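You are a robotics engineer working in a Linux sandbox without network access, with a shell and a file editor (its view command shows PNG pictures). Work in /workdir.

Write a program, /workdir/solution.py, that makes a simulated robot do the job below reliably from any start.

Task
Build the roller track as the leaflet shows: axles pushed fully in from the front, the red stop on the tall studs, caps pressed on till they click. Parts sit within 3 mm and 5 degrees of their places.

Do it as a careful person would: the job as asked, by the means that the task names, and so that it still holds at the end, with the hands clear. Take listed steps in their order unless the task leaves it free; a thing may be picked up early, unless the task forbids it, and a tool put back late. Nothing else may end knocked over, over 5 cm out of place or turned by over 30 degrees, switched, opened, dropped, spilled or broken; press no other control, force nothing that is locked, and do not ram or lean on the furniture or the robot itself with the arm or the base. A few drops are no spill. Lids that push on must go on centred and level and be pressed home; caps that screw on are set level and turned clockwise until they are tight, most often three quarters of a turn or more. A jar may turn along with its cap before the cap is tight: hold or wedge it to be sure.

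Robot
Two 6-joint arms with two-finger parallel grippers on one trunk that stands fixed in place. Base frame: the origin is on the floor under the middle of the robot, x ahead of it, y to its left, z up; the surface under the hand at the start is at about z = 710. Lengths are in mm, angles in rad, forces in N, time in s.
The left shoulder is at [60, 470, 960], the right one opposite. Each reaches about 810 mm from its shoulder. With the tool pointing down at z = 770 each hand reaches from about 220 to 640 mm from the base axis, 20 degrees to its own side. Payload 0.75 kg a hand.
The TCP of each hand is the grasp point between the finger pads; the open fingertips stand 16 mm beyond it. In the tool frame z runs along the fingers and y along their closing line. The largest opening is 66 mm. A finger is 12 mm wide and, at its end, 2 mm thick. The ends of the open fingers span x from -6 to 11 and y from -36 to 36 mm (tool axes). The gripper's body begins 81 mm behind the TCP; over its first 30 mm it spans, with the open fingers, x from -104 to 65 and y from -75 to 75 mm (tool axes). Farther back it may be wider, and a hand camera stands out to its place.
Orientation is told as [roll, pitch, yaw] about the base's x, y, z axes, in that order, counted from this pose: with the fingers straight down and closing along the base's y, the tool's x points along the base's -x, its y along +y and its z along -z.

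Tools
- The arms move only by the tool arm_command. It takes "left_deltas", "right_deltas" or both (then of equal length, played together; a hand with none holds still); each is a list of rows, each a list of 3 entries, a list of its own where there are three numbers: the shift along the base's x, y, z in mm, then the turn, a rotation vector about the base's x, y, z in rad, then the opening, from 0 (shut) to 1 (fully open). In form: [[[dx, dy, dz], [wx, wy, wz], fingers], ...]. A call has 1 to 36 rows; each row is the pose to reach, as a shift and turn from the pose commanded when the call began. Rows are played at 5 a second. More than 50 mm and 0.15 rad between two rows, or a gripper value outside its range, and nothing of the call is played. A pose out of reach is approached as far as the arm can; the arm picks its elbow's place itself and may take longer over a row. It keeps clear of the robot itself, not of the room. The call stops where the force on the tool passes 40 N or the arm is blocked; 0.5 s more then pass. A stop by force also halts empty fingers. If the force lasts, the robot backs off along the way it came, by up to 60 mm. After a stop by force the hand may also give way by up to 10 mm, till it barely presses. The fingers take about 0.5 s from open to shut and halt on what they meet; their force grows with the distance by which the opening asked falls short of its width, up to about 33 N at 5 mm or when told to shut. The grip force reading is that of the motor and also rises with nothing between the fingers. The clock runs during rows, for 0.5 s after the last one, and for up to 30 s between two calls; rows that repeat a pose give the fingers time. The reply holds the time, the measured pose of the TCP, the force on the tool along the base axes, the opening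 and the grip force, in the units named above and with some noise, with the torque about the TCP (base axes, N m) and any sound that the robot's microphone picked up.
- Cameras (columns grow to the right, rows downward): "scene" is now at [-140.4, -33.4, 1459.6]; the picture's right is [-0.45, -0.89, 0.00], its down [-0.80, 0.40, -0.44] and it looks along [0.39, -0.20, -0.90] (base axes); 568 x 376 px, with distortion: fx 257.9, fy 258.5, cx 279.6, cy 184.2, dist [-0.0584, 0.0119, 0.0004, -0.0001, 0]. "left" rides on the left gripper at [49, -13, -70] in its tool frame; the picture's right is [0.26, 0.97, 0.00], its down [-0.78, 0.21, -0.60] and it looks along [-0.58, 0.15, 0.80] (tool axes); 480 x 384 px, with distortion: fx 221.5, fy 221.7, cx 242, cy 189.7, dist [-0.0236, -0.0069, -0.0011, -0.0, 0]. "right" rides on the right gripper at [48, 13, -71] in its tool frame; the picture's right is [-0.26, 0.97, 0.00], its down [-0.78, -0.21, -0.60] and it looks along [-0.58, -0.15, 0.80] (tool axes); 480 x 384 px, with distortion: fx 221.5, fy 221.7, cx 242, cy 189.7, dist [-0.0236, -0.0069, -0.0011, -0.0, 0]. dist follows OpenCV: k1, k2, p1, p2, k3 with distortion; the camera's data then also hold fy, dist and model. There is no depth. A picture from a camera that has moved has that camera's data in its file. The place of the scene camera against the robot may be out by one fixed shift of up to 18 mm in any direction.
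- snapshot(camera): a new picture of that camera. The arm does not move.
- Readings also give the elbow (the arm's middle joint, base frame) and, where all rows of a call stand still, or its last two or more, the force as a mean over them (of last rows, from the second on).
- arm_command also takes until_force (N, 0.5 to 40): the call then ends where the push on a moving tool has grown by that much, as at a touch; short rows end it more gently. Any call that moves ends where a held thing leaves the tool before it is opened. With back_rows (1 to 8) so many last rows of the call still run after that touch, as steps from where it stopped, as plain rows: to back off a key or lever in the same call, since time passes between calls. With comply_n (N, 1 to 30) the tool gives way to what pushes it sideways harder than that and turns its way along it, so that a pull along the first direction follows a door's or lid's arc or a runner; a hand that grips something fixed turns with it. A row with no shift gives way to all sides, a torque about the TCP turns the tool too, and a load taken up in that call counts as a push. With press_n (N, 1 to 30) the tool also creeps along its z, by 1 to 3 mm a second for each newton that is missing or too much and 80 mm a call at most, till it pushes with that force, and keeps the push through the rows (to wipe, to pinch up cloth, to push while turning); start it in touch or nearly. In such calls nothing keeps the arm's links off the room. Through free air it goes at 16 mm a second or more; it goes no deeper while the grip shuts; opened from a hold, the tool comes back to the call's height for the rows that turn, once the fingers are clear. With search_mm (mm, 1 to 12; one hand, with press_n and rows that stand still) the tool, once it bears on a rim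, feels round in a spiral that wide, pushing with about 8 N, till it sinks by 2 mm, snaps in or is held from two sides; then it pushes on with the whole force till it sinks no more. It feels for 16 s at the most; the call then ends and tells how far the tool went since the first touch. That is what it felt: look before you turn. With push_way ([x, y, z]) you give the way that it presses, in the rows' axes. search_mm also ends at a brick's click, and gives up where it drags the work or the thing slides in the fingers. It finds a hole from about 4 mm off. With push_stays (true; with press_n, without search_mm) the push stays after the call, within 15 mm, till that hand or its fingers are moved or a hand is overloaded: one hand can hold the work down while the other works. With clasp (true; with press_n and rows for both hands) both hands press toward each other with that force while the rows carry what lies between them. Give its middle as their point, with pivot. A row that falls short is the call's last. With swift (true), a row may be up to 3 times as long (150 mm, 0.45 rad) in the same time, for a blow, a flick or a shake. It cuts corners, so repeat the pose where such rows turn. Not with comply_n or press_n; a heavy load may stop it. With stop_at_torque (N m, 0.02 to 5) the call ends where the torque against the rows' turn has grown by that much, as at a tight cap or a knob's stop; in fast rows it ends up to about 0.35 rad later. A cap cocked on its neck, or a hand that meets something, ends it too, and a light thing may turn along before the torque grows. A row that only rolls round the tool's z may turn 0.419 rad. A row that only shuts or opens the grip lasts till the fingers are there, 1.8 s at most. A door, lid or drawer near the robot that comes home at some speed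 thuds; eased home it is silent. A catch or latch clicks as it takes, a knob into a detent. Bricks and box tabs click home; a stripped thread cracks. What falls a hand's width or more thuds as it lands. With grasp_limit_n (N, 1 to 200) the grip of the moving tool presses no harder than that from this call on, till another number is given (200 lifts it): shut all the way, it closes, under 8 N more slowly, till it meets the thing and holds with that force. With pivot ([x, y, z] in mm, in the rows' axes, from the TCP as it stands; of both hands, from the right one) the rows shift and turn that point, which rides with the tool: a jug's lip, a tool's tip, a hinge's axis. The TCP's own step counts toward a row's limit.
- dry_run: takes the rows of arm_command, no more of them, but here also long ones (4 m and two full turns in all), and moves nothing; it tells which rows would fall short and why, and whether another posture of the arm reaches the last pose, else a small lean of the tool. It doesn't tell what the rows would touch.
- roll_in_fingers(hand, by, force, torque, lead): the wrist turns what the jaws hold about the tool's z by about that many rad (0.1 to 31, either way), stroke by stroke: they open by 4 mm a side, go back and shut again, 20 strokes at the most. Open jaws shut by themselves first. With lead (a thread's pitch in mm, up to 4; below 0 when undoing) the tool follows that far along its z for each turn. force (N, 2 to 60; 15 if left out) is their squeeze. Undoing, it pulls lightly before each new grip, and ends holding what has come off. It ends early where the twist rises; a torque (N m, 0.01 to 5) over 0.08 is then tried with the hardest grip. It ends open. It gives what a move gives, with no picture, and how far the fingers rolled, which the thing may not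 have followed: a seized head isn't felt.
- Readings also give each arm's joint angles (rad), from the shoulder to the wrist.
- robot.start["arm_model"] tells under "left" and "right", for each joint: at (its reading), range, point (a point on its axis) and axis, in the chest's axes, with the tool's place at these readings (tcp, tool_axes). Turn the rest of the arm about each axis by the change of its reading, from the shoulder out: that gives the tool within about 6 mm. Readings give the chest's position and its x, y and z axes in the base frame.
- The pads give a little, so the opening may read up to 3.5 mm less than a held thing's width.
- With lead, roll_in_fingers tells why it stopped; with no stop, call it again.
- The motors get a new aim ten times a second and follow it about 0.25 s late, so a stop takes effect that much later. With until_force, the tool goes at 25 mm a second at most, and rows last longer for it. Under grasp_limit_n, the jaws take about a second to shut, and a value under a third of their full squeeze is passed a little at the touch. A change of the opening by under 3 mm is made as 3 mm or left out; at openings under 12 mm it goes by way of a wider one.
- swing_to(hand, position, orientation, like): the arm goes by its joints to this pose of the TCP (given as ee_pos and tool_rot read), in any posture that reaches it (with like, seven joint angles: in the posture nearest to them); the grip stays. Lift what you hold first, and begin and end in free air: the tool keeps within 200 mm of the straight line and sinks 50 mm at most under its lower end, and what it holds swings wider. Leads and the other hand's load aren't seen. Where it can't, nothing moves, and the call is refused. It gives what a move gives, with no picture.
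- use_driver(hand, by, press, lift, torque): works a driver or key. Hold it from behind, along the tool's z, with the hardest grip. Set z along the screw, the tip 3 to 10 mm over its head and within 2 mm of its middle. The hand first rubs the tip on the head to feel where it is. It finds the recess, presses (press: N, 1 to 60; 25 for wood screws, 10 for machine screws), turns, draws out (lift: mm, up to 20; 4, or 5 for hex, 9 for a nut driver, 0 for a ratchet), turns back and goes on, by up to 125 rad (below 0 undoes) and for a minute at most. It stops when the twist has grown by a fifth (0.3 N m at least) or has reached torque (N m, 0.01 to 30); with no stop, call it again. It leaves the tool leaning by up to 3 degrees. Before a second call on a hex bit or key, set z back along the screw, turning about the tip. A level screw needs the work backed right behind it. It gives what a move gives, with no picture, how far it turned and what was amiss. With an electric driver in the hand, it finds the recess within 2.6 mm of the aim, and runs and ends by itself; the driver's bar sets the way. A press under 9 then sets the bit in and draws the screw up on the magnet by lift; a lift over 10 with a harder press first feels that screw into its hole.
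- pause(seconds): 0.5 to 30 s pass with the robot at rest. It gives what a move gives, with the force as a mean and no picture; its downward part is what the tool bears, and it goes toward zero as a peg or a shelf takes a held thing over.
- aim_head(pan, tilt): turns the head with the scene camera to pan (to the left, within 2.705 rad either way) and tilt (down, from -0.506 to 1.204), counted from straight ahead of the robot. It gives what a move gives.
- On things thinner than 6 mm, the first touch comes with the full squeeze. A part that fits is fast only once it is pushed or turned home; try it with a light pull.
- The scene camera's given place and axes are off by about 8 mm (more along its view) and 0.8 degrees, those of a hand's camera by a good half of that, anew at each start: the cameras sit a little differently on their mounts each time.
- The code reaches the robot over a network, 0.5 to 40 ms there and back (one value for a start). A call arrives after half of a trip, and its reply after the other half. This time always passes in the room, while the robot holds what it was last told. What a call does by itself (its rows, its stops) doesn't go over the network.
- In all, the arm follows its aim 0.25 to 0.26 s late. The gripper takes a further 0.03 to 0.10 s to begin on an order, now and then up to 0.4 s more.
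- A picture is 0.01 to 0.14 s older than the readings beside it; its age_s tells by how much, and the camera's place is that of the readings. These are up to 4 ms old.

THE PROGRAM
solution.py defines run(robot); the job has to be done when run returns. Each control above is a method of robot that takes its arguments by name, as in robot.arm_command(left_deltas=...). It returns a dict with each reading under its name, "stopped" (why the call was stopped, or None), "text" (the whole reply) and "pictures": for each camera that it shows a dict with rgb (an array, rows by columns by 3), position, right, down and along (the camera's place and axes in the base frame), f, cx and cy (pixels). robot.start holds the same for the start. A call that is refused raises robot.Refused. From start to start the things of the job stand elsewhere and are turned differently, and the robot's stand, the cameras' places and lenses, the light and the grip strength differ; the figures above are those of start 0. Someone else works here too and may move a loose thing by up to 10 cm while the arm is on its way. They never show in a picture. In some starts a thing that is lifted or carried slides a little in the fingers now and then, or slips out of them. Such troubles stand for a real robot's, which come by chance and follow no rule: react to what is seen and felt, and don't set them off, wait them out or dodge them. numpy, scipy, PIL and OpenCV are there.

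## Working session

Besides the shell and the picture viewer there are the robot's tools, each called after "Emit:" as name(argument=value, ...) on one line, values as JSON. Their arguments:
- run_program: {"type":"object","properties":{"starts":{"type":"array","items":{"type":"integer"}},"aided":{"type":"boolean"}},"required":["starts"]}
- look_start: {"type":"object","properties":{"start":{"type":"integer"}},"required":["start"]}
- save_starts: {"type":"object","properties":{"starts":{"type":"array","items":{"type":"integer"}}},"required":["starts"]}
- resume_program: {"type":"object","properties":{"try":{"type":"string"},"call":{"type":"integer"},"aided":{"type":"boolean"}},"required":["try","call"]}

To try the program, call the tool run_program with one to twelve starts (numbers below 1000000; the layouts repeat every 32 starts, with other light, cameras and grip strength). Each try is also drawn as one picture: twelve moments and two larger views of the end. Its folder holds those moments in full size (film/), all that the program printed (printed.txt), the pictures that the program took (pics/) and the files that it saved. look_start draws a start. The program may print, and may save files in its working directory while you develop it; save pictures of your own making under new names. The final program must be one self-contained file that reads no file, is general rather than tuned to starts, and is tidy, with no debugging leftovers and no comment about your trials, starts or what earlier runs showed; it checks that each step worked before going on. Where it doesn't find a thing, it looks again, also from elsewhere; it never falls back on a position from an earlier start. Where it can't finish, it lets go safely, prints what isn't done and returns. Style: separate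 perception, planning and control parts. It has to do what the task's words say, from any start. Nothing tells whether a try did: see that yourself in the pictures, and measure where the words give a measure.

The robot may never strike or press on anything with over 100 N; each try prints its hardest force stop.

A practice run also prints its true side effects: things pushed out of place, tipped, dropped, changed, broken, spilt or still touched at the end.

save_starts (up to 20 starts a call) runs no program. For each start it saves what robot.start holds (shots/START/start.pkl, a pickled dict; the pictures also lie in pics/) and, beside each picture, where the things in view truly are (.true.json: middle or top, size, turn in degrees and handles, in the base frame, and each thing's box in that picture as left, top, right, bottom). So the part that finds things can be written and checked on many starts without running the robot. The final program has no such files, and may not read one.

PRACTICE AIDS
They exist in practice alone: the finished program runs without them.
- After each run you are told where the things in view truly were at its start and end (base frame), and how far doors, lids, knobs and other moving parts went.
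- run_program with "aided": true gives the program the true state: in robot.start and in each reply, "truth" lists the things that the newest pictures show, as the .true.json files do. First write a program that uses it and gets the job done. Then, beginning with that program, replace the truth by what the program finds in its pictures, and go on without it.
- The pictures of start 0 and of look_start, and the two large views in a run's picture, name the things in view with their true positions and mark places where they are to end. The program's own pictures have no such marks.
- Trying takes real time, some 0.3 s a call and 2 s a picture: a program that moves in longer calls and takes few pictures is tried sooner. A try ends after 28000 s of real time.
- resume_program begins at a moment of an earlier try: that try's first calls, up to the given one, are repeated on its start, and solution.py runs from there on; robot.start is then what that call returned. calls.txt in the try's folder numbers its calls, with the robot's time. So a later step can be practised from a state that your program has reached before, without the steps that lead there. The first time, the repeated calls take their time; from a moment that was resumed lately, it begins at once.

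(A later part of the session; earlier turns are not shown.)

```bash
cd /workdir; cat src/k_robot.py; cat src/j_arm.py
```

```text
from j_arm import *


class Worker:
    """Both arms and the cameras together: going places, looking, taking hold and letting go."""

    def __init__(self, robot):
        self.robot, self.scene = robot, Scene(robot)
        self.arms = [Arm(robot, self.scene, hand) for hand in self.scene.hands]

    def arm_of(self, hand):
        return self.arms[self.scene.hands.index(hand)]

    def other(self, arm):
        return self.arms[1 - self.arms.index(arm)]

    def skin(self, arm):
        part = self.scene.load(arm.hand)
        held = [] if part is None else [apply(part.local, part.kind.skin)]
        return np.vstack([hand_skin(arm.hand.opening)] + held)

    def space(self, arm):
        return Space(self.scene, arm.hand, arm_entries(self.other(arm).hand))

    def rest_posture(self, arm):
        return arm.hand.chain.solve(pose((330, 340 if arm is self.arms[0] else -420, 1010), np.diag([-1.0, 1, -1])))

    def try_travel(self, arm, goal):
        """Goes to a posture by a clear way, if there is one."""
        space, skin = self.space(arm), self.skin(arm)
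        corners = space.clearance(goal, skin, 1) > 0 and (space.route(goal, skin, 15) or space.route(goal, skin, 5))
        if not corners:
            return False
        postures = []
        for a, b in zip([arm.hand.q] + corners, corners):
            if np.abs(a - b).max() > 1e-6:
                line = space.between(a, b, 25, 0.085)
                share = np.arange(1, len(line) + 1) / len(line)
                postures += [a + (b - a) * s for s in share * share * (3 - 2 * share)]
        if postures:
            arm.follow(postures)
        if not arm.synced:
            arm.swing(arm.aim)
        return True

    def travel(self, arm, goal):
        """Goes to a posture, sending the other arm to its rest if that is in the way."""
        if goal is not None and not self.try_travel(arm, goal):
            self.try_travel(self.other(arm), self.rest_posture(self.other(arm)))
            goal = goal if self.try_travel(arm, goal) else None
        if goal is None:
            raise Trouble("no clear way was found")

    def make_room(self, arm, tools):
        """Sends the other arm to its rest if it is in the way of the hand at any of these poses."""
        other, skin = self.other(arm), self.skin(arm)
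        obstacles = Obstacles(arm_entries(other.hand))
        if any(obstacles.clearance(apply(tool, skin), 5) < 5 for tool in tools):
            self.try_travel(other, self.rest_posture(other))

    def open_hand(self, arm):
        if arm.opening < WIDEST:
            arm.grip(WIDEST)

    def back_off(self, arm):
        """Draws an empty hand back from whatever it is close to, and opens it."""
        hand = arm.hand
        if self.scene.load(hand) is None:
            if hand.opening > arm.opening + 3:
                arm.grip(hand.opening + RELEASE_PLAY)
            for _ in range(3):
                if self.space(arm).clearance(hand.q, hand_skin(WIDEST), 8) < 8:
                    back = -18 * hand.local[:3, 2]
                    tools = [shifted(hand.local, way) for way in (back + 6 * Z, back * Z + 6 * Z, back - 8 * X)]
                    arm.move(next((tool for tool in tools if hand.posture(tool) is not None), hand.local), 10, False)
            self.open_hand(arm)

    def survey(self):
        """Finds the kit and its parts, and how each arm and camera really stands."""
        scene = self.scene
        shots = [[Picture(hand.lens, hand.camera)] for hand in scene.hands]
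        for arm, pictures in zip(self.arms, shots):
            arm.swing(self.rest_posture(arm))
            pictures.append(scene.shoot(arm.hand))
        for pan in (None, -0.4, 0, -0.8, 0.4):
            if pan is not None:
                self.robot.aim_head(pan=pan, tilt=1.0)
            if scene.overview():
                break
        else:
            raise Trouble("the kit was not found")
        for arm, pictures, side in zip(self.arms, shots, (1, -1)):
            hand, known = arm.hand, False
            for target, distance in (((-50, 90), 330), ((-40, 230), 260), ((-60, 60), 250)):
                space, skin = self.space(arm), self.skin(arm)
                options = views(space, np.array([target[0], target[1] * side, 0]), (distance, distance + 60), (50, 65))
                if not any(space.clearance(q, skin, 50) >= 50 and self.try_travel(arm, q) for _, q in options):
                    continue
                if known:
                    scene.review(hand)
                else:
                    scene.pictures = [scene.shoot(hand)]
                    pictures += scene.pictures
                    if known := scene.mount_camera(hand, pictures) and scene.register(hand, pictures[-1], 0.65):
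                        scene.audit()
                if known:
                    scene.take_stock((ROLLER, RAIL, STOP, CAP), scene.pictures)
                    scene.check_saddles(scene.pictures)
            if not known:
                raise Trouble(f"the {hand.side} camera did not find the kit")
            self.travel(arm, self.rest_posture(arm))
        for kind in KINDS:
            self.search(kind)

    def view(self, target, distances, across=0 * X):
        """Looks at a place from above, with whichever empty hand does that best; tells whether one could."""
        options = [(cost, arm, q) for arm in self.arms if self.scene.load(arm.hand) is None
                   for cost, q in views(self.space(arm), np.asarray(target, float), distances, (50, 70), across)]
        for _, arm, q in sorted(options, key=lambda option: option[0])[:60]:
            if Space(self.scene, arm.hand).clearance(q, hand_skin(WIDEST), 45) >= 45:
                self.open_hand(arm)
                self.make_room(arm, [arm.hand.place(q)])
                if self.try_travel(arm, q):
                    self.scene.review(arm.hand)
                    return True
        return False

    def search(self, kind):
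        """Looks over the board from one place after another, till no part of this kind is missing."""
        scene = self.scene
        last = scene.last_seen.get(kind.name, np.eye(4))[:3, 3] * (1, 1, 0)
        places = sorted(product((-150, 40), (-280, -100, 100, 280), (0,)), key=lambda place: norm(place - last))
        for place, distance in [(last, 290)] + [(place, 240) for place in places]:
            if scene.missing(kind) and self.view(place, (distance, distance + 50, distance + 100)):
                pictures = scene.album()
                if kind.name in scene.last_seen and (guess := scene.seek(kind, pictures)):
                    for across in guess.world[:3, :2].T:
                        pictures += scene.album() if self.view(guess.world[:3, 3], (200, 250, 300), across) else []
                scene.take_stock((kind,), pictures)

    def verify(self, part):
        """Takes a close look at a part, and forgets it if it isn't to be found there."""
        part.cov, part.built = part.cov + spread(2, 2), False
        if self.view(part.world[:3, 3], (170, 210, 260, 320)) and part in self.scene.parts and self.scene.missed(part):
            if not self.scene.relocate(part, spread(6, 8)):
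                self.scene.lose(part)

    def follow_up(self, part, planned):
        """Makes sure that a part to be taken is still about where it was when that was planned."""
        print("target", part.kind.name, "%d/%.2f" % self.scene.fit.support([part]), gap(part.world, planned)[:3])  # dev
        doubt = part.sliding(6) if part.parent else spread((8, 8, 1), (1, 1, 8))
        if not self.scene.seen(part) and not self.scene.relocate(part, doubt):
            if part.parent is None:
                self.scene.lose(part)
            raise Trouble(f"the {part.kind.name} is no longer where it was")
        if np.abs(part.keys - apply(planned, part.kind.keys)).max() > (18 if part.parent else 9):
            raise Trouble(f"the {part.kind.name} has moved")

    def close_in(self, arm, part, grip, width):
        """Brings the open hand by sight from before a part to a pose in its frame, and shuts it on this width."""
        hands, planned = [arm.hand] + [part.parent] * bool(part.parent), part.world
        self.scene.look(hands, (8, 5, 3, 2))
        self.follow_up(part, planned)
        arm.move(part.world @ grip @ pose(-28 * Z))
        self.scene.look(hands)
        self.follow_up(part, planned)
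        arm.grip(width + REACH_PLAY)
        for back, speed in ((6, 10), (0, 6)):
            arm.move(part.world @ grip @ pose(-back * Z), speed)
            self.scene.look(hands)
            print("close", "%d/%.2f" % self.scene.fit.support([part]), gap(arm.hand.local, part.world @ grip)[:3])  # dev
        arm.grip(0)
        if abs(arm.hand.opening - width + 1) > 4:
            arm.grip(width + REACH_PLAY)
            arm.move(arm.hand.local @ pose(-30 * Z), 10, False)
            if part.parent is None:
                self.scene.lose(part)
            raise Trouble(f"the fingers missed the {part.kind.name}")

    def pick(self, part, transfer, way_out):
        arm, relative = self.arm_of(transfer.hand), inv(part.world) @ transfer.picked
        tool = transfer.picked @ transfer.grip
        self.open_hand(arm)
        self.make_room(arm, [tool, tool @ pose(-30 * Z)])
        self.travel(arm, arm.hand.posture(tool @ pose(-55 * Z)))
        part.cov = part.cov + spread((1.5, 1.5, 0.2), (0.2, 0.2, 1))
        self.close_in(arm, part, relative @ transfer.grip, part.kind.width)
        part.attach(arm.hand, part.world @ relative)
        lifted = shifted(arm.hand.local, way_out)
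        arm.move(lifted, 10, False)
        if (lifted - arm.hand.local)[:3, 3] @ unit(way_out) > 9:
            arm.move(shifted(lifted, -way_out), 10, False)
            self.release(arm)
            raise Trouble(f"the {part.kind.name} is held fast")
        self.look_at_load(arm, [arm.hand], (8, 5, 3, 2), 1.5)
        return arm

    def hand_over(self, giver, seat):
        """Passes a toppled bar to the other hand, which then holds it a quarter turn nearer to upright."""
        part, taker = self.scene.load(giver.hand), self.other(giver)
        kind, grip = part.kind, inv(part.local)
        plan = plan_hand_over(self.scene, part, giver.hand, grip, takings(self.scene, part, taker.hand, seat))
        if plan is None:
            return None
        print("hand over", giver.hand.side, round(plan.cost, 1), plan.air[:3, 3], plan.air[:3, 1] * 100, grip[:3, 3], plan.grip[:3, 3])  # dev
        self.make_room(giver, [plan.air @ grip])
        self.travel(giver, giver.hand.posture(plan.air @ grip))
        self.look_at_load(giver, [giver.hand], (8, 5, 3, 2), 1.5)
        self.open_hand(taker)
        tool = part.world @ plan.turn @ plan.grip
        if (q := taker.hand.posture(tool @ pose(-STAND_OFF * Z))) is None or not self.try_travel(taker, q):
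            raise Trouble(f"no clear way to the {kind.name} was found")
        taker.move(tool @ pose(-55 * Z))
        self.close_in(taker, part, plan.turn @ plan.grip, kind.righted.width)
        part.become(kind.righted, part.local @ plan.turn)
        part.attach(taker.hand, part.world)
        giver.grip(kind.width + RELEASE_PLAY)
        giver.move(giver.hand.local @ pose(-30 * Z), 10)
        giver.opening = WIDEST
        giver.move(giver.hand.local @ pose((30 - STAND_OFF) * Z))
        self.look_at_load(taker, self.scene.hands, (8, 5, 3, 2), 1.5)
        return taker

    def look_at_load(self, arm, hands, windows=(5, 3, 2), sliding=0.5):
        """Looks, and seeks the held part anew if it isn't where the fingers had it."""
        part = self.scene.load(arm.hand)
        self.scene.look(hands, windows, sliding)
        if self.scene.missed(part) and not part.firm:
            self.scene.relocate(part, part.sliding(6))

    def watch(self, arm, goal, elevations=ANY_HEIGHT):
        """Brings the other hand's camera to where it sees the held part best on its way to the goal."""
        part, watcher, hand = self.scene.load(arm.hand), self.other(arm), arm.hand
        entries, now = arm_entries(hand), hand.q
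        hand.set(arm.line(goal @ inv(part.local), [1])[0], hand.opening)
        entries += arm_entries(hand)
        hand.set(now, hand.opening)
        self.open_hand(watcher)
        options = plan_view(self.scene, Space(self.scene, watcher.hand, entries), part, [hand], elevations)
        return any(self.try_travel(watcher, q) for q in options)

    def examine(self, arm, t):
        """Shows the held part, near a pose, to the other hand's camera from two ways, to learn how it is held."""
        part = self.scene.load(arm.hand)
        q = plan_showing(Space(self.scene, arm.hand), self.other(arm).hand, part, t)
        if q is not None:
            self.make_room(arm, [arm.hand.place(q)])
            self.travel(arm, q)
        part.square()
        part.cov = part.sliding(2) + part.about_pads(spread(0.4, 0.4))
        for elevations in (FROM_THE_SIDE, FROM_ABOVE):
            if self.watch(arm, part.world, elevations):
                self.look_at_load(arm, self.scene.hands, (8, 5, 3, 2), 0.2)
                print("examined", "%d/%.2f" % self.scene.fit.support([part], self.scene.pictures[1 - self.arms.index(arm)]), self.other(arm).hand.camera.world[:3, 3] - part.keys[0], apply(part.local, part.kind.keys[0]))  # dev
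        part.firm = self.scene.seen(part)

    def let_down(self, arm):
        """Lowers the held part onto whatever lies under it, and lets go."""
        space, skin, tool = self.space(arm), self.skin(arm), arm.hand.local
        while (q := space.posture(shifted(tool, -3 * Z))) is not None and space.clearance(q, skin, 2) > 0:
            tool = shifted(tool, -3 * Z)
        arm.move(tool, 8, False)
        self.release(arm)

    def release(self, arm, fall=0, bore=None):
        """Lets go of the held part, which may then slide down by so much, or only along the x of a bore's pose."""
        part, doubt = self.scene.load(arm.hand), spread((4, 4, 4 + fall / 2), 5)
        part.detach()
        arm.grip(part.kind.width + RELEASE_PLAY)
        part.local = shifted(part.local, -fall * Z)
        if bore is not None:
            part.local = bore @ pose(apply(inv(bore), part.local[:3, 3]) * X)
            part.cov, doubt = spread((2, 0.4, 0.4), 0.2), spread((6, 0.6, 0.6), 0.3)
        arm.move(arm.hand.local @ pose(-30 * Z), 10)
        self.open_hand(arm)
        self.scene.look(self.scene.hands)
        if self.scene.missed(part) or fall > 4:
            self.scene.relocate(part, doubt)
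from i_plan import *


class Arm:
    """Drives one hand. Its joints rest short of their aims, by their sag and friction; the aims make up for that."""

    STIFFNESS = np.array([500, 265, 370, 100, 170, 100])

    def __init__(self, robot, scene, hand):
        self.robot, self.scene, self.hand = robot, scene, hand
        self.aim, self.opening, self.synced = hand.q.copy(), WIDEST, False
        self.way, self.bias = np.ones(6), np.zeros((2, 6))
        self.reply, self.clicks = robot.start, 0

    @property
    def force(self):
        """The force with which the tool presses, in the kit's axes."""
        return -self.hand.stand[:3, :3] @ self.reply[self.hand.side + "_contact_force"]

    def lead(self, q, way):
        """How far the aims lie from the joints when these have just moved the given ways (1 or -1)."""
        loads = self.hand.chain.loads(q)
        sag = loads * [0, 3.5, 1.8, 8, 8, 0] + [0, 0.5, 0, 0, 0, 0]
        friction = np.array([2.3, 4 + 2.2 * abs(loads[1]), 5, 3.5, 3.5, 3.5])
        return (way * friction - sag) / 1000 + np.where(way > 0, *self.bias)

    def take(self, reply, aim):
        """Notes the reply to a command that was to end at this aim."""
        self.reply, self.aim = reply, aim
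        heard = [line for line in reply["text"].splitlines() if line.startswith("heard")]
        self.clicks += any("snap" in line or "click" in line for line in heard)
        if reply["stopped"]:
            self.aim, self.synced = np.array(reply[self.hand.side + "_joint angles"])[JOINTS], False
            self.scene.jolt(2)
        self.scene.read(reply)
        if reply["stopped"]:
            raise Stopped(f"the {self.hand.side} arm was stopped: {reply['stopped']}")

    def swing(self, q):
        """Sets the aim outright, in free air."""
        tool = self.hand.chain.pose(q)
        angles = Rotation.from_matrix(tool[:3, :3] * (-1, 1, -1)).as_euler("xyz")
        self.synced = True
        self.take(self.robot.swing_to(hand=self.hand.side, position=tool[:3, 3].tolist(), orientation=angles.tolist(),
                                      like=np.insert(q, 2, 0).tolist()), q)

    def play(self, aims):
        """Sends the joints' aims, one for each row unless they lie far apart."""
        fine, aims = [], list(np.clip(aims, *(self.hand.chain.limits + (0.004, -0.004)).T))
        for before, aim in zip([self.aim] + aims, aims):
            step = gap(self.hand.chain.pose(aim), self.hand.chain.pose(before))
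            fine += list(np.linspace(before, aim, int(max(norm(step[:3]) / 44, norm(step[3:]) / 0.135)) + 2)[1:])
        for at in range(0, len(fine), 36):
            start, chunk = self.hand.chain.pose(self.aim), fine[at:at + 36]
            steps = [gap(self.hand.chain.pose(aim), start).tolist() for aim in chunk]
            rows = [[step[:3], step[3:], self.opening / WIDEST] for step in steps]
            self.take(self.robot.arm_command(**{self.hand.side + "_deltas": rows}), chunk[-1])

    def follow(self, postures, free=True):
        """Moves through postures, one for each row. In free air, how far they are missed is learnt."""
        aims, before = [], self.hand.q
        for q in postures:
            moving = np.abs(q - before) > 0.0012
            self.way, before = np.where(moving, np.sign(q - before), self.way), np.where(moving, q, before)
            aims.append(q + self.lead(q, self.way))
        self.play(aims)
        if free and self.synced:
            miss = np.clip(postures[-1] - self.hand.q, -0.01, 0.01)
            self.bias += miss * np.where([self.way > 0, self.way < 0], 0.25, 0.12)

    def line(self, tool, shares):
        """The postures at these shares of the straight way to a pose."""
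        step = gap(tool, self.hand.local)
        postures = [self.hand.posture(nudged(self.hand.local, step * share)) for share in shares]
        if any(q is None for q in postures) or np.abs(np.diff([self.hand.q] + postures, axis=0)).max() > 1:
            raise Trouble("a place is out of reach")
        return np.array(postures)

    def move(self, tool, speed=20, free=True):
        """Moves the tool straight to a pose, by so many mm a row at the most."""
        step = gap(tool, self.hand.local)
        count = int(max(norm(step[:3]) / speed, norm(step[3:]) / (0.005 * speed))) + 1
        self.follow(self.line(tool, np.arange(1, count + 1) / count), free)

    def sway(self, way, mouth):
        """Two joint steps that move the points at a mouth by 1 mm across the way. They spare the sticky shoulder."""
        hand, across = self.hand, np.linalg.svd([way])[2][1:].T
        jacobian = np.kron(np.eye(2), hand.stand[:3, :3]) @ hand.chain.jacobian(hand.q)
        rows = [(np.eye(3) - 0.7 * np.outer(way, way)) @ (jacobian[:3] + np.cross(jacobian[3:].T, lever).T)
                for lever in np.array(mouth.points + mouth.pivots) - hand.local[:3, 3]]
        wanted = np.vstack([across] * len(mouth.points) + [0 * across] * (len(mouth.pivots) + 2))
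        return np.linalg.lstsq(np.vstack(rows + [np.diag([25, 3000, 25, 15, 15, 15])]), wanted, rcond=None)[0].T

    def feel(self, tool, way, mouth, radius):
        """Moves the tool slowly to a pose, circling on the way, so that what it holds slips off the rim of a mouth."""
        rows = np.arange(1, 37)
        angles, radii = rows * np.pi / 3, radius * np.interp(rows, (6, 12, 30, 33), (0, 1, 1, 0))
        circles = (radii * [np.cos(angles), np.sin(angles)]).T @ self.sway(way, mouth)
        shares = np.interp(rows, (0, 3, 8, 30, 36), (0, 0.25, 0.42, 0.65, 1))
        self.follow(self.line(tool, shares) + circles, False)

    def grip(self, opening):
        """Opens or shuts the fingers; if a stop halts them on their way, they are sent on once more."""
        self.opening = float(np.clip(opening, 0, WIDEST))
        try:
            self.play([self.aim])
        except Stopped:
            self.follow([self.hand.q], False)

    def push(self, tool, force):
        """Aims at a pose and beyond it, so far that the tool would press there with this force."""
        q = self.line(tool, [1])[0]
        give = self.hand.chain.jacobian(q)[:3].T @ (force @ self.hand.stand[:3, :3]) / 1000 / self.STIFFNESS
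        self.way = np.where(give > 0, 1.0, -1.0)
        self.play(list(np.linspace(self.aim, q + give + self.lead(q, np.clip(give / 0.004, -1, 1)), 4)[1:]))

    def bear(self, tool, way, limit):
        """Presses ever harder along the way, and not across it, till a click, the limit, or the pose is well passed."""
        tool = shifted(self.hand.local, way * ((tool - self.hand.local)[:3, 3] @ way))
        asked, clicks = np.zeros(3), self.clicks
        for count in range(16):
            felt = self.force @ way
            beyond = (self.hand.local - tool)[:3, 3] @ way
            print("   bear", asked, self.force, round(beyond, 1), self.clicks - clicks)  # dev
            if self.clicks > clicks or beyond > 4 or count and felt >= limit:
                break
            asked += way * np.clip(limit - felt, 2, 6) - (0.4 if count else 0) * (self.force - felt * way)
            self.push(tool, asked)
```

```bash
cd /workdir; cat src/g_scene.py; cat src/c_model.py
```

```text
from f_hand import *

TABLE_HEIGHT = 710
SIDES = ("left", "right")


class Trouble(Exception):
    """A step that can't be done."""


class Stopped(Trouble):
    """A move that the robot has cut short."""


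class Part(Frame):
    """A part of the kit. Its parent is the hand that holds it; once it is firm, its pose in that hand is kept."""

    def __init__(self, kind, local, cov):
        super().__init__(local, cov, None, kind.solids)
        self.kind, self.built, self.firm, self.origin = kind, False, False, local

    def become(self, kind, local):
        """Takes a bar to be of another of its kinds."""
        self.kind, self.solids, self.local = kind, kind.solids, local

    @property
    def keys(self):
        return apply(self.world, self.kind.keys)

    def about_pads(self, cov):
        """The covariance of a held part's pose, given that of its point between the pads."""
        lever = np.eye(6)
        lever[:3, 3:] = np.cross(self.local[:3, 3] - (FINGER_X, 0, 10), np.eye(3))
        return lever @ cov @ lever.T

    def sliding(self, mm):
        """How a held part may have moved between the pads."""
        return self.about_pads(spread((mm, 0.1, mm), (0.15, 1.4 * mm, 0.15)))

    def square(self):
        """Centres a held part between the pads, and turns it flat to them."""
        t = self.local
        across, grip = t[:3, :3] @ self.kind.closing, min(apply(t, self.kind.grips), key=norm)
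        turn = rot(np.cross(across, Y * np.sign(across[1])))
        self.local = pose(grip * (1, 0, 1) + turn @ (t[:3, 3] - grip), turn @ t[:3, :3])

    def attach(self, hand, picked):
        """Notes that the hand has shut on the part."""
        self.origin = self.world if self.parent is None else None
        self.local, self.parent = inv(hand.world) @ picked, hand
        self.square()
        self.cov = self.about_pads(spread((1, 0.5, 1), (1, 2, 1)))

    def detach(self):
        self.local, self.parent, self.cov, self.firm = self.world, None, spread(1.5, 1.5), False

    def overlaps(self, other):
        """Whether so much of this part would be inside the other that they can't both be there."""
        core = apply(inv(other.world) @ self.world, np.vstack([solid.shell(-3) for solid in self.kind.filled]))
        return np.mean(np.min([solid.clearance(core) for solid in other.kind.filled], axis=0) < 0) > 0.1


def level_poses(places, yaws):
    """A level pose for each of the places at each of the yaws."""
    poses = np.tile(np.eye(4), (len(places), len(yaws), 1, 1))
    poses[:, :, :3, :3], poses[:, :, :3, 3] = turns(2, np.array(yaws)), np.array(places)[:, None]
    return poses.reshape(-1, 4, 4)


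@cache
def part_marks(kind):
    """The colours of a part inside its outline, and not just outside it."""
    return Marks(*((solid.shell(outward), solid.colour, weight / len(kind.filled))
                   for solid in kind.filled for outward, weight in ((-2.5, 1), (5, -0.5))))


def lying_poses(kind, maps, level, count=400):
    """Poses in which a part would lie at this level under the patches of its colour that the maps show."""
    middle, colour, places = apply(kind.rest, kind.solids[0].centre), NAMES.index(kind.solids[0].colour), []
    for colour_map in maps:
        pixels = np.argwhere(colour_map.maps[..., colour] > 0.2)[:, ::-1]
        eye, rays = colour_map.picture.eye, colour_map.picture.rays(pixels)
        rays = rays[rays[:, 2] < -0.1]
        places.append(eye + rays * (level + middle[2] - eye[2]) / rays[:, 2:] - middle[2] * Z)
    places = np.vstack(places)
    floor = PLATE if level == PLATE_TOP else BOARD
    over = ((places > floor.low) & (places < floor.high))[:, :2].all(1)
    places = places[(over == (level >= 0)) & (np.abs(places[:, :2] - (-60, 0)) < (200, 450)).all(1)]
    places = places[np.unique(places[:, :2] // min(kind.width / 3 + 1, 11), axis=0, return_index=True)[1]]
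    yaws = np.arange(-np.pi / 2, np.pi * (1.5 if kind is AXLE else 0.5), min(kind.width, 30) / kind.length)
    return level_poses(places[::len(places) // count + 1], yaws) @ shifted(kind.rest, -middle * (1, 1, 0))


def finger_marks(hand):
    """The colour of the fingers inside their outline, as the hand's own camera sees it, and not outside it."""
    groups = []
    for finger in hand.fingers:
        wedge = finger.solids[0]
        seen, crease = wedge.outline(apply(inv(finger.world), hand.camera.world[:3, 3]))
        seen = seen[~crease & (wedge.points[seen, 2] > -15)]
        groups += [(apply(finger.world, wedge.points[seen] - 1.5 * sign * wedge.outward[seen]), "finger", sign)
                   for sign in (1, -1)]
    return Marks(*groups)


def kit_marks(placed):
    """The colours of the board, of the base plate and of the parts placed as (kind, pose)."""
    plate = np.array([(x, y, PLATE_TOP) for x in (-54, -40, 0, 54) for y in np.linspace(-152, 152, 12)])
    groups = [(plate, "plate", 0.25)]
    groups += [(apply(t, kind.solids[0].shell(-3)[::2]), kind.solids[0].colour, kind.length / 2000)
               for kind, t in placed]
    board = np.array([(x, y, 0) for x in np.linspace(-195, 110, 9) for y in np.linspace(-340, 340, 19)])
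    taken = cKDTree(np.vstack([points[:, :2] for points, _, _ in groups]))
    return Marks(*groups, (board[taken.query(board[:, :2])[0] > 22], "board", 0.4))


class Scene:
    """What is known of the kit, its parts and the hands, kept up to date by pictures."""

    def __init__(self, robot):
        self.robot, self.parts = robot, []
        self.kit, self.room = (Frame(np.eye(4), solids=solids) for solids in (kit_solids(), room_solids()))
        self.hands = [Hand(side, robot.start) for side in SIDES]
        self.fit, self.pictures, self.last_seen = None, [], {}
        self.random, self.setbacks = np.random.default_rng(0), 0

    @property
    def bodies(self):
        return [self.kit, self.room] + self.parts + [body for hand in self.hands for body in hand.bodies]

    def partner(self, hand):
        return self.hands[1 - self.hands.index(hand)]

    def whim(self):
        """A cost drawn by chance, so that a step that has failed is planned differently."""
        return self.random.uniform(0, 3 * min(self.setbacks, 3))

    def loose(self, kind):
        return [part for part in self.parts if part.kind.proper is kind and not part.built]

    def built(self, kind):
        return [part for part in self.parts if part.kind is kind and part.built]

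    def shoot(self, hand):
        return Picture(self.robot.snapshot(camera=hand.side)["pictures"][hand.side], hand.camera, hand.gain)

    def album(self):
        """The last look's pictures, to be used along with later ones."""
        return [picture.kept([body for hand in self.hands for body in hand.bodies]) for picture in self.pictures]

    def mount_camera(self, hand, pictures):
        """Finds how the hand's camera sits from the outline of its open fingers."""
        marks, eye = finger_marks(hand), hand.camera.world[:3, 3]
        maps = [ColourMap(picture, [], marks.colours, 2) for picture in pictures]
        turn, along, fits = np.kron(np.eye(2), hand.local[:3, :3]), np.r_[hand.camera.local[:3, 2], 0, 0, 0], []
        across = hand.camera.cov - 0.95 * hand.camera.cov[0, 0] * np.outer(along, along)
        for depth in np.outer(np.linspace(-12, 12, 7), along):
            step, _ = best_step(lambda steps: marks.score(maps, moved(marks.points, -(steps + depth) @ turn.T, eye)),
                                across)
            first = {hand.camera: step + depth}
            fits.append(Fit(pictures, hand.fingers, hand.fingers, [hand.camera], (8, 5, 3, 2, 2), first))
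            fits[-1].undo()
        best = max(fits, key=lambda fit: fit.support(hand.fingers)[1])
        self.fit = best  # dev
        if best.support(hand.fingers)[1] < 0.65:
            return False
        hand.camera.nudge(best.total)
        return True

    def overview(self):
        """Seeks the kit in a picture from the head; if it is there, notes where it and its big parts are."""
        data = self.robot.snapshot(camera="scene")["pictures"]["scene"]
        eye = Frame(camera_pose(data), spread((20, 20, 15), (0.8, 0.8, 2)))
        picture, marks = Picture(data, eye), kit_marks([(ROLLER, runner) for runner in RUNNERS])
        places = [(x, y, TABLE_HEIGHT - TABLE_TOP) for x in range(300, 700, 16) for y in range(-500, 500, 16)]
        kit, _ = marks.best_pose([ColourMap(picture, [], marks.colours, 1.5, 1.8)],
                                 level_poses(places, np.arange(-42, 43, 6) * DEG), spread(10, (0.5, 0.5, 3)))
        eye.local, self.parts = inv(kit) @ eye.local, []
        picture.balance([self.kit])
        self.fit = Fit([picture], [self.kit, self.room], [self.kit], [eye], (5, 3, 2))
        if self.fit.support([self.kit])[1] < 0.4:
            return False
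        kit = camera_pose(data) @ inv(eye.local)
        kit = pose(np.r_[kit[:2, 3], TABLE_HEIGHT - TABLE_TOP], rot(rotvec(kit[:3, :3]) * Z))
        for hand in self.hands:
            hand.base = inv(kit)
            hand.set(hand.q, hand.opening)
        self.take_stock((ROLLER, RAIL, STOP), [picture])
        return len(self.parts) >= 4

    def missing(self, kind):
        return sum(part.kind.proper is kind for part in self.parts) < kind.count

    def seek(self, kind, pictures):
        """The best match by colour for a part that lies where no known body does; None if there is none.

        One that has been lost may have dropped straight down, have toppled over, or lie aslant on something.
        """
        maps = [ColourMap(picture, self.bodies, part_marks(kind).colours) for picture in pictures]
        last, level = self.last_seen.get(kind.name), spread((4, 4, 0.2), (0.2, 0.2, 3))
        aslant = spread((6, 12, 8), (5, 25, 3)) if kind.twin else spread(6, 10)
        guesses, found = [], []
        for form in [kind] if last is None else kind.outlines:
            guesses.append((form, np.vstack([lying_poses(form, maps, z) for z in (0, TABLE_TOP)]), level, 1))
            if last is not None:
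                guesses.append((form, lying_poses(form, maps, PLATE_TOP), level, 1))
                guesses += [(form, lying_poses(form, maps, z, 100), aslant, 0.8) for z in (-4, 8, 26, 50)]
        if last is not None:
            drops = np.array([shifted(last, -drop * Z) for drop in range(0, int(max(last[2, 3], 1)), 3)])
            guesses.append((kind, drops, spread(3, 3), 0.9))
        for form, poses, cov, odds in guesses:
            t, score = part_marks(form).best_pose(maps, poses, cov, 5 if odds == 1 else 9) if len(poses) else (None, 0)
            if score * odds > 0.3:
                part = Part(form, t, in_axes(t, cov))
                fit = Fit(pictures, self.bodies + [part], [part], [part], (4, 3, 2) if odds == 1 else (6, 4, 3, 2))
                found.append((odds * score * (fit.support([part])[1] + 0.1), part))
                print("seek", form.name, form.width, part.world[:3, 3], rotvec(part.world[:3, :3]) / DEG, round(score, 2), "%d/%.2f" % fit.support([part]), odds)  # dev
                if odds == 1:
                    fit.undo()
        return max(found, key=lambda entry: entry[0], default=(0, None))[1]

    def confirm(self, new, pictures):
        """Fits parts that were added on a guess, and takes back those whose outlines the pictures don't show."""
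        for part in new:
            if part.kind.twin and part.kind.name in self.last_seen:
                self.reconsider(part, pictures)
        if new:
            fit = Fit(pictures, self.bodies, new, new, (4, 3, 2))
            fit.accept()
            for part in new:
                part.cov = part.cov + spread((2, 2, 0.2), (0.2, 0.2, 1))
                expected, share = fit.support([part])
                print(part.kind.name, part.world[:3, 3], expected, round(share, 2))  # dev
                earlier = [other for other in self.parts[:self.parts.index(part)] if other.kind.name == part.kind.name]
                if any(map(part.overlaps, earlier)) or expected < (30 if part.kind is AXLE else 8) or share < 0.45:
                    self.parts.remove(part)

    def choose(self, part, options, cov, pictures, windows):
        """Makes a bar that one of the (kind, pose, bonus) options whose outline, and holes above all, fit best."""
        fitted = []
        for kind, local, bonus in options:
            part.become(kind, local)
            part.cov = in_axes(local, cov)
            fit = Fit(pictures, self.bodies, [part], [part], windows)
            (expected, share), holes = (fit.support([part], None, name) for name in (kind.solids[0].colour, "hole"))
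            overturned = part.local[2, 2] < 0.64
            fitted.append((expected * (share - 0.75 + bonus - overturned) + 2 * np.prod(holes), kind, part.local))
        print("choose", [(round(o[0]), round(o[1].width), round(o[2][1, 3]), round(np.arcsin(o[2][2, 0]) / DEG)) for o in sorted(fitted, key=lambda o: -o[0])[:5]])  # dev
        part.become(*max(fitted, key=lambda entry: entry[0])[1:])

    def reconsider(self, part, pictures):
        """Settles how far a bar is rolled over, then which of the twins it is and where its ends are."""
        along, kind = part.local[:3, 1], part.kind.proper
        level = pose(part.local[:3, 3], basis(np.cross(along, Z), along))
        rolled = [(form, level @ pose(r=rot(roll * DEG * Y)), 0.1 * (roll == 0))
                  for form in kind.outlines for roll in either_way(15, 30, 45)]
        self.choose(part, rolled, spread(4, (2, 6, 2)), pictures, (6, 4, 3, 2))
        shifted_twins = [(form, part.local @ pose(shift * Y) @ turn, 0.02 * (form is kind))
                         for form, turn in ((part.kind, np.eye(4)), (part.kind.twin, HALF_TURN))
                         for shift in either_way(*np.arange(6, kind.length / 7, 6))]
        self.choose(part, shifted_twins, spread(2, 1), pictures, (3, 2))

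    def take_stock(self, kinds, pictures):
        """Adds the parts of these kinds that are missing so far, where colours and outlines show them."""
        known = len(self.parts)
        for kind in kinds:
            while self.missing(kind) and (part := self.seek(kind, pictures)):
                self.parts.append(part)
        self.confirm(self.parts[known:], pictures)

    def vacant(self, kind, poses):
        """Those of the poses at which a part of this kind would be clear of the loose parts and of its like."""
        others = [apply(part.world, part.kind.skin) for part in self.parts
                  if part.parent is None and (not part.built or part.kind is kind)]
        taken = cKDTree(np.vstack(others + [1e4 * Z]))
        return [t for t in poses if taken.query(apply(t, kind.skin))[0].min() > 8]

    def check_saddles(self, pictures):
        """Adds the axles that lie in their saddles."""
        new = [Part(AXLE, t, spread((2, 1, 0.5), 0.5)) for t in self.vacant(AXLE, SADDLES)]
        self.parts += new
        self.confirm(new, pictures)

    def register(self, hand, picture, needed):
        """Finds a hand's pose, however roughly it is known, from its picture; tells if that shows enough outlines."""
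        standing, derivative = self.standing, hand.freedom()[1]
        marks = kit_marks([(part.kind, part.world) for part in standing[1:]])
        screens = [body for body in self.bodies if body not in standing + [self.room]]
        maps, cov = [ColourMap(picture, screens, marks.colours, 3, 1.8)], derivative @ hand.cov @ derivative.T

        def fit_from(step, windows):
            hand.nudge(step)
            picture.balance(self.bodies)
            hand.nudge(-step)
            return Fit([picture], self.bodies, standing, [hand] + standing[1:], windows, {hand: step})

        best = None
        for caution in (0.01, 1, 0.003, 0.03, 0):
            def score(steps):
                doubt = (steps.T * np.linalg.solve(cov, steps.T)).sum(0)
                return marks.score(maps, moved(marks.points, -steps, hand.local[:3, 3])) - caution * doubt

            step = hand.cov @ derivative.T @ np.linalg.solve(cov, best_step(score, cov, 1000, 7)[0])
            fit = fit_from(step, (12, 9, 6, 4, 3, 2))
            fit.undo()
            print("  register", caution, "%d/%.2f" % fit.support(standing), derivative @ fit.total[fit.slices[0]])  # dev
            if fit.support(standing)[1] > needed:
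                needed, best = fit.support(standing)[1], fit.total[fit.slices[0]]
                if needed > 0.85:
                    break
        if best is not None:
            self.fit = fit_from(best, (6, 4, 3, 2))
            self.fit.accept()
            hand.gain = picture.gain
        return best is not None

    @property
    def standing(self):
        return [self.kit] + [part for part in self.parts if part.parent is None]

    @property
    def traced(self):
        return [self.kit] + self.parts + [finger for hand in self.hands for finger in hand.fingers]

    def look(self, hands, windows=(5, 3, 2), sliding=0.5):
        """Takes a picture from each of these hands and fits all that they show; held parts may have slid so far."""
        self.pictures = [self.shoot(hand) for hand in hands]
        parts = [part for part in self.parts if not part.firm]
        for part in parts:
            part.cov = part.cov + (spread(0.05, 0.03) if part.parent is None else part.sliding(sliding))
        for hand in self.hands:
            hand.cov[hand.WANDER, hand.WANDER] += spread(0.2, 0.05)
        self.jolt(0.05)
        self.fit = Fit(self.pictures, self.bodies, self.traced, self.hands + parts, windows)
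        self.fit.accept([part for part in parts if self.fit.support([part])[1] < 0.3])

    def review(self, hand):
        """Takes a wide look, and finds the hand anew if the kit isn't where it was, as after it has been pushed."""
        self.look([hand], (10, 6, 4, 3, 2))
        expected, share = self.fit.support([self.kit])
        print("review", expected, round(share, 2))  # dev
        if expected > 120 and share < 0.4:
            known, hand.cov = hand.cov, hand.cov + 0.3 * hand.prior
            if not self.register(hand, self.pictures[0], 0.65):
                hand.cov = known
                return
            self.jolt(5)
        self.audit()

    def jolt(self, mm):
        """Allows for the board having slid on the table by about so much."""
        for hand in self.hands:
            hand.cov[hand.STAND, hand.STAND] += spread((mm, mm, 0), (0, 0, mm / 5))

    def seen(self, part):
        """Whether the last look showed the part's outline where it is thought to be."""
        expected, share = self.fit.support([part])
        return expected >= 8 and share >= 0.4

    def missed(self, part):
        """Whether the last look should have shown the part's outline, and didn't."""
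        return self.fit.support([part])[0] >= 8 and not self.seen(part)

    def relocate(self, part, cov):
        """Seeks a part in the last look's pictures, within cov of where it was thought to be; tells if it was found."""
        marks, (expected, share) = part_marks(part.kind), self.fit.support([part])
        others = [body for body in self.bodies if body is not part]
        maps = [ColourMap(picture, others, marks.colours, 1.5) for picture in self.pictures]
        turn = np.kron(np.eye(2), part.parent.world[:3, :3] if part.parent else np.eye(3))
        points, known = apply(part.world, marks.points), part.cov
        step, score = best_step(lambda steps: marks.score(maps, moved(points, steps @ turn.T, part.world[:3, 3])), cov)
        part.cov = cov
        fit = Fit(self.pictures, self.bodies, [part], [part], (8, 5, 3, 2), {part: step})
        count, better = fit.support([part])
        print("relocate", part.kind.name, expected, round(share, 2), "->", count, round(better, 2), "score", round(score, 2), fit.total[:3], fit.total[3:] / DEG)  # dev
        if better >= max(0.45, share + 0.1) and count * better >= 15:
            fit.accept()
            return True
        fit.undo()
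        part.cov = known
        return False

    def audit(self):
        """Seeks anew, or forgets, the loose parts that the last look should have shown clearly, and didn't."""
        for part in self.standing[1:]:
            expected, share = self.fit.support([part])
            if not part.built and expected >= 30 and share < (0.15 if part.kind is AXLE else 0.35):
                if not self.relocate(part, spread((10, 10, 1), (1, 1, 10))):
                    self.lose(part)

    def load(self, hand):
        return next((part for part in self.parts if part.parent is hand), None)

    def lose(self, part):
        """Forgets a part that isn't where it was thought to be."""
        self.parts.remove(part)
        self.last_seen[part.kind.name] = part.world

    def read(self, reply):
        """Takes in the robot's readings. Fingers that have shut all the way have lost what they held."""
        for hand in self.hands:
            hand.read(reply)
        for part in [part for part in self.parts if part.parent and part.parent.opening < 2]:
            self.lose(part)
            raise Trouble(f"the {part.kind.name} slipped out of the fingers")

    def doubt(self, part, hands):
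        """By how many mm pictures from these hands would leave the keys of a part in doubt."""
        estimates = self.hands + [part]
        information = block_diag(*(np.linalg.inv(hand.cov + 0.3 * hand.prior) for hand in self.hands),
                                 np.linalg.inv(spread(2, 2)))
        for hand in hands:
            edges = Edges(Picture(hand.lens, hand.camera), self.bodies, self.traced)
            jacobian = edges.linearised(estimates)
            information += jacobian.T @ (jacobian * edges.weights()[:, None])
        keys = part.keys
        jacobian = slopes(keys.repeat(3, 0), np.tile(np.eye(3), (len(keys), 1)), [part], np.zeros(keys.size, int),
                          self.kit, estimates)
        return np.sqrt(np.trace(jacobian @ np.linalg.solve(information, jacobian.T)) / len(keys))
from b_solids import *

# The kit's frame has its origin on the board under the middle of the base plate; x to the back, y to the left.
TABLE_TOP, PLATE_TOP, RAIL_TOP, STOP_TOP = -12, 12, 54, 76
STUD_X, STUD_Y, STUD_OVERHANG = 48, 143.1, 10.2
SLOTS = (np.arange(6) - 2.5) * 42
AXLE_HEIGHT, SHAFT_RADIUS = 42.2, 3.4
BOARD = box((-204.6, 119.2), (-350, 350), (TABLE_TOP, 0), "board", True)
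PLATE = box((-62, 62), (-159.5, 159.5), (0, PLATE_TOP), "plate", True)
RUNNERS = [pose((x, y, 15)) for x in (-129.5, -17.5) for y in (200, 258, 316)]
SADDLES = [pose((x, y, 12.3)) for x in (-114, 38) for y in (-215, -265, -315)]
# The fingers in the tool's frame: the x of their middle, the z of their ends, and their widest opening.
FINGER_X, FINGER_END, WIDEST = 3.5, 16, 66


def kit_solids():
    solids = [BOARD, PLATE]
    for x in (-STUD_X, STUD_X):
        for y, top in ((STUD_Y, RAIL_TOP), (-STUD_Y, STOP_TOP)):
            solids.append(turned(Z, [(PLATE_TOP, 3), (top + STUD_OVERHANG, 3)], (x, y, 0), "steel", False))
    for x in (-24, 24):
        solids.append(box((x - 2.85, x + 2.85), (-131, 131), (PLATE_TOP, 25.8), "black", True))
        for y in np.arange(-3, 4) * 42:
            solids.append(Solid([(x + a * 2.85, y + b * half, z) for a in (-1, 1) for b in (-1, 1)
                                 for half, z in ((5.05, 25.8), (5.05, 42.5), (1, 47.1))], "black"))
    for x, y, _ in (runner[:3, 3] for runner in RUNNERS):
        solids.append(box((x - 32, x + 32), (y - 13, y + 13), (0, 3.5), "wood"))
    for x, y, _ in (saddle[:3, 3] for saddle in SADDLES):
        solids += [box((x + at - 4, x + at + 4), (y - 9.5, y + 9.5), (0, 11), "wood") for at in (-35, 42)]
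    return solids


def room_solids():
    """The table, the leaflet on its stand, and the back of the table, which the hands keep out of."""
    leaflet = [(x, y, z) for y in (-212, 212) for x, z in ((126, TABLE_TOP), (280, 256), (325, TABLE_TOP))]
    return [box((-400, 600), (-600, 900), (-60, TABLE_TOP), "other"), Solid(leaflet, "other", False),
            box((150, 600), (370, 900), (TABLE_TOP, 300), "other")]


def finger_solids(side):
    """One finger, with its pad at y = 0."""
    tip = [(x, y, FINGER_END) for x in (-4.9, 4.9) for y in (0, 1.8)]
    wedge = tip + [(19.5, 5, -33.6), (15.4, 24.5, -36), (-23.3, 5, -36), (-23.3, 20, -36)]
    knuckle = [(x, y, z) for y in (7, 23.5)
               for x, z in ((17, -34), (27, -45), (28, -55), (22, -66), (16, -85), (-20, -85), (-24, -36))]
    return [Solid(np.multiply(corners, (1, side, 1)) + FINGER_X * X, "finger", corners is wedge)
            for corners in (wedge, knuckle)]


def hand_solids():
    """The slide that carries the fingers, the motor behind it, and the bracket."""
    return [box((-30, 32), (-75, 75), (-111, -81), "other"), box((-32, 32), (-32, 32), (-200, -111), "other"),
            box((-104, -32), (-34, 34), (-155, -100), "other")]


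def camera_solid():
    return box((32, 66), (-24, 24), (-98, -66), "other")


QUARTER_ROLL, HALF_TURN = pose(r=rot(Y * np.pi / 2)), pose(r=rot(Z * np.pi))


class Kind:
    """A kind of part: its shape, how it rests, how it is gripped, and the points that have to line up with its seat.

    A bar that has toppled over counts as another kind. Its twin is the kind whose outline can't be told from its own.
    """

    def __init__(self, name, count, solids, rest, width, closing, grips, depth, keys, axis=None, reversible=True):
        self.name, self.count, self.solids, self.axis = name, count, solids, axis
        self.rest, self.width, self.length = rest, width, max((s.high - s.low).max() for s in solids)
        self.closing, self.grips, self.depth = closing, np.array(grips, float), depth
        self.keys, self.ends = np.array(keys, float), [np.eye(4), HALF_TURN][:1 + reversible]
        self.filled = [solid for solid in solids if solid.colour != "hole"]
        self.skin = np.vstack([solid.skin(8) for solid in self.filled])
        self.proper, self.outlines, self.righted, self.twin = self, [self], None, None

    def toppled(self, offsets, height, depth, reversible=True):
        """The kind that this bar becomes as it rolls over by a quarter turn; it is gripped so far along and up it."""
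        solids = [Solid(apply(QUARTER_ROLL, solid.corners), solid.colour) for solid in self.solids]
        half, grips = solids[0].high, [(0, y, height) for y in either_way(*offsets)]
        kind = Kind(self.name, self.count, solids, pose(half * Z), 2 * half[0], X, grips, depth, self.keys, None,
                    reversible)
        kind.proper, kind.righted = self.proper, self
        return kind


RAIL = Kind("rail", 2, [box((-7, 7), (-155, 155), (-21, 21), "blue", True)]
            + [hole(Z, 3.5, (0, y, z)) for y in (-STUD_Y, STUD_Y) for z in (-21, 21)]
            + [hole(X, 4, (x, y, AXLE_HEIGHT - PLATE_TOP - 21)) for x in (-7, 7) for y in SLOTS],
            rest=pose(21 * Z), width=14, closing=X, grips=[(0, y, 10) for y in either_way(15, 30)], depth=12,
            keys=[(0, -STUD_Y, -21), (0, STUD_Y, -21)])
STOP = Kind("stop", 1, [box((-10, 10), (-59, 59), (-11, 11), "red", True)]
            + [hole(Z, 3.5, (0, y, z)) for y in (-STUD_X, STUD_X) for z in (-11, 11)],
            rest=pose(11 * Z), width=20, closing=X, grips=[(0, y, 3) for y in either_way(20, 35, 48)], depth=8,
            keys=[(0, -STUD_X, -11), (0, STUD_X, -11)])
ROLLER = Kind("roller", 6, [turned(X, [(-40, 15), (40, 15)], (0, 0, 0), "orange")]
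              + [hole(X, 4.2, (x, 0, 0)) for x in (-40, 40)],
              rest=pose(15 * Z), width=30, closing=Y, grips=[(0, 0, 0)], depth=5.5,
              keys=[(-40, 0, 0), (40, 0, 0)], axis=X)
AXLE = Kind("axle", 6, [turned(X, [(-63.5, 8), (-51.4, 8)], (0, 0, 0), "black"),
                        turned(X, [(-51.4, SHAFT_RADIUS), (60.5, SHAFT_RADIUS), (63.5, 1.5)], (0, 0, 0), "steel")],
            rest=pose(5.8 * Z, rot(2.45 * DEG * Y)), width=16, closing=Y, grips=[(-59, 0, 0)], depth=6,
            keys=[(63.5, 0, 0), (0, 0, 0)], axis=X, reversible=False)
CAP = Kind("cap", 4, [turned(Z, [(-8.5, 9), (6, 9), (8.5, 6.5)], (0, 0, 0), "yellow")],
           rest=pose(8.5 * Z), width=18, closing=Y, grips=[(0, 0, 1)], depth=5,
           keys=[(0, 0, -8.5)], axis=Z, reversible=False)
KINDS = (ROLLER, RAIL, STOP, CAP, AXLE)
FLAT_RAIL, TIPPED_STOP = RAIL.toppled((15, 30, 50), 0, 4.5, False), STOP.toppled((20, 35, 48), 3, 8)
UPTURNED_RAIL = FLAT_RAIL.toppled((15, 30), 10, 12)
RAIL.twin, UPTURNED_RAIL.twin, FLAT_RAIL.twin = UPTURNED_RAIL, RAIL, FLAT_RAIL
STOP.twin, TIPPED_STOP.twin = TIPPED_STOP, STOP
RAIL.outlines, STOP.outlines = [RAIL, FLAT_RAIL], [STOP, TIPPED_STOP]
```

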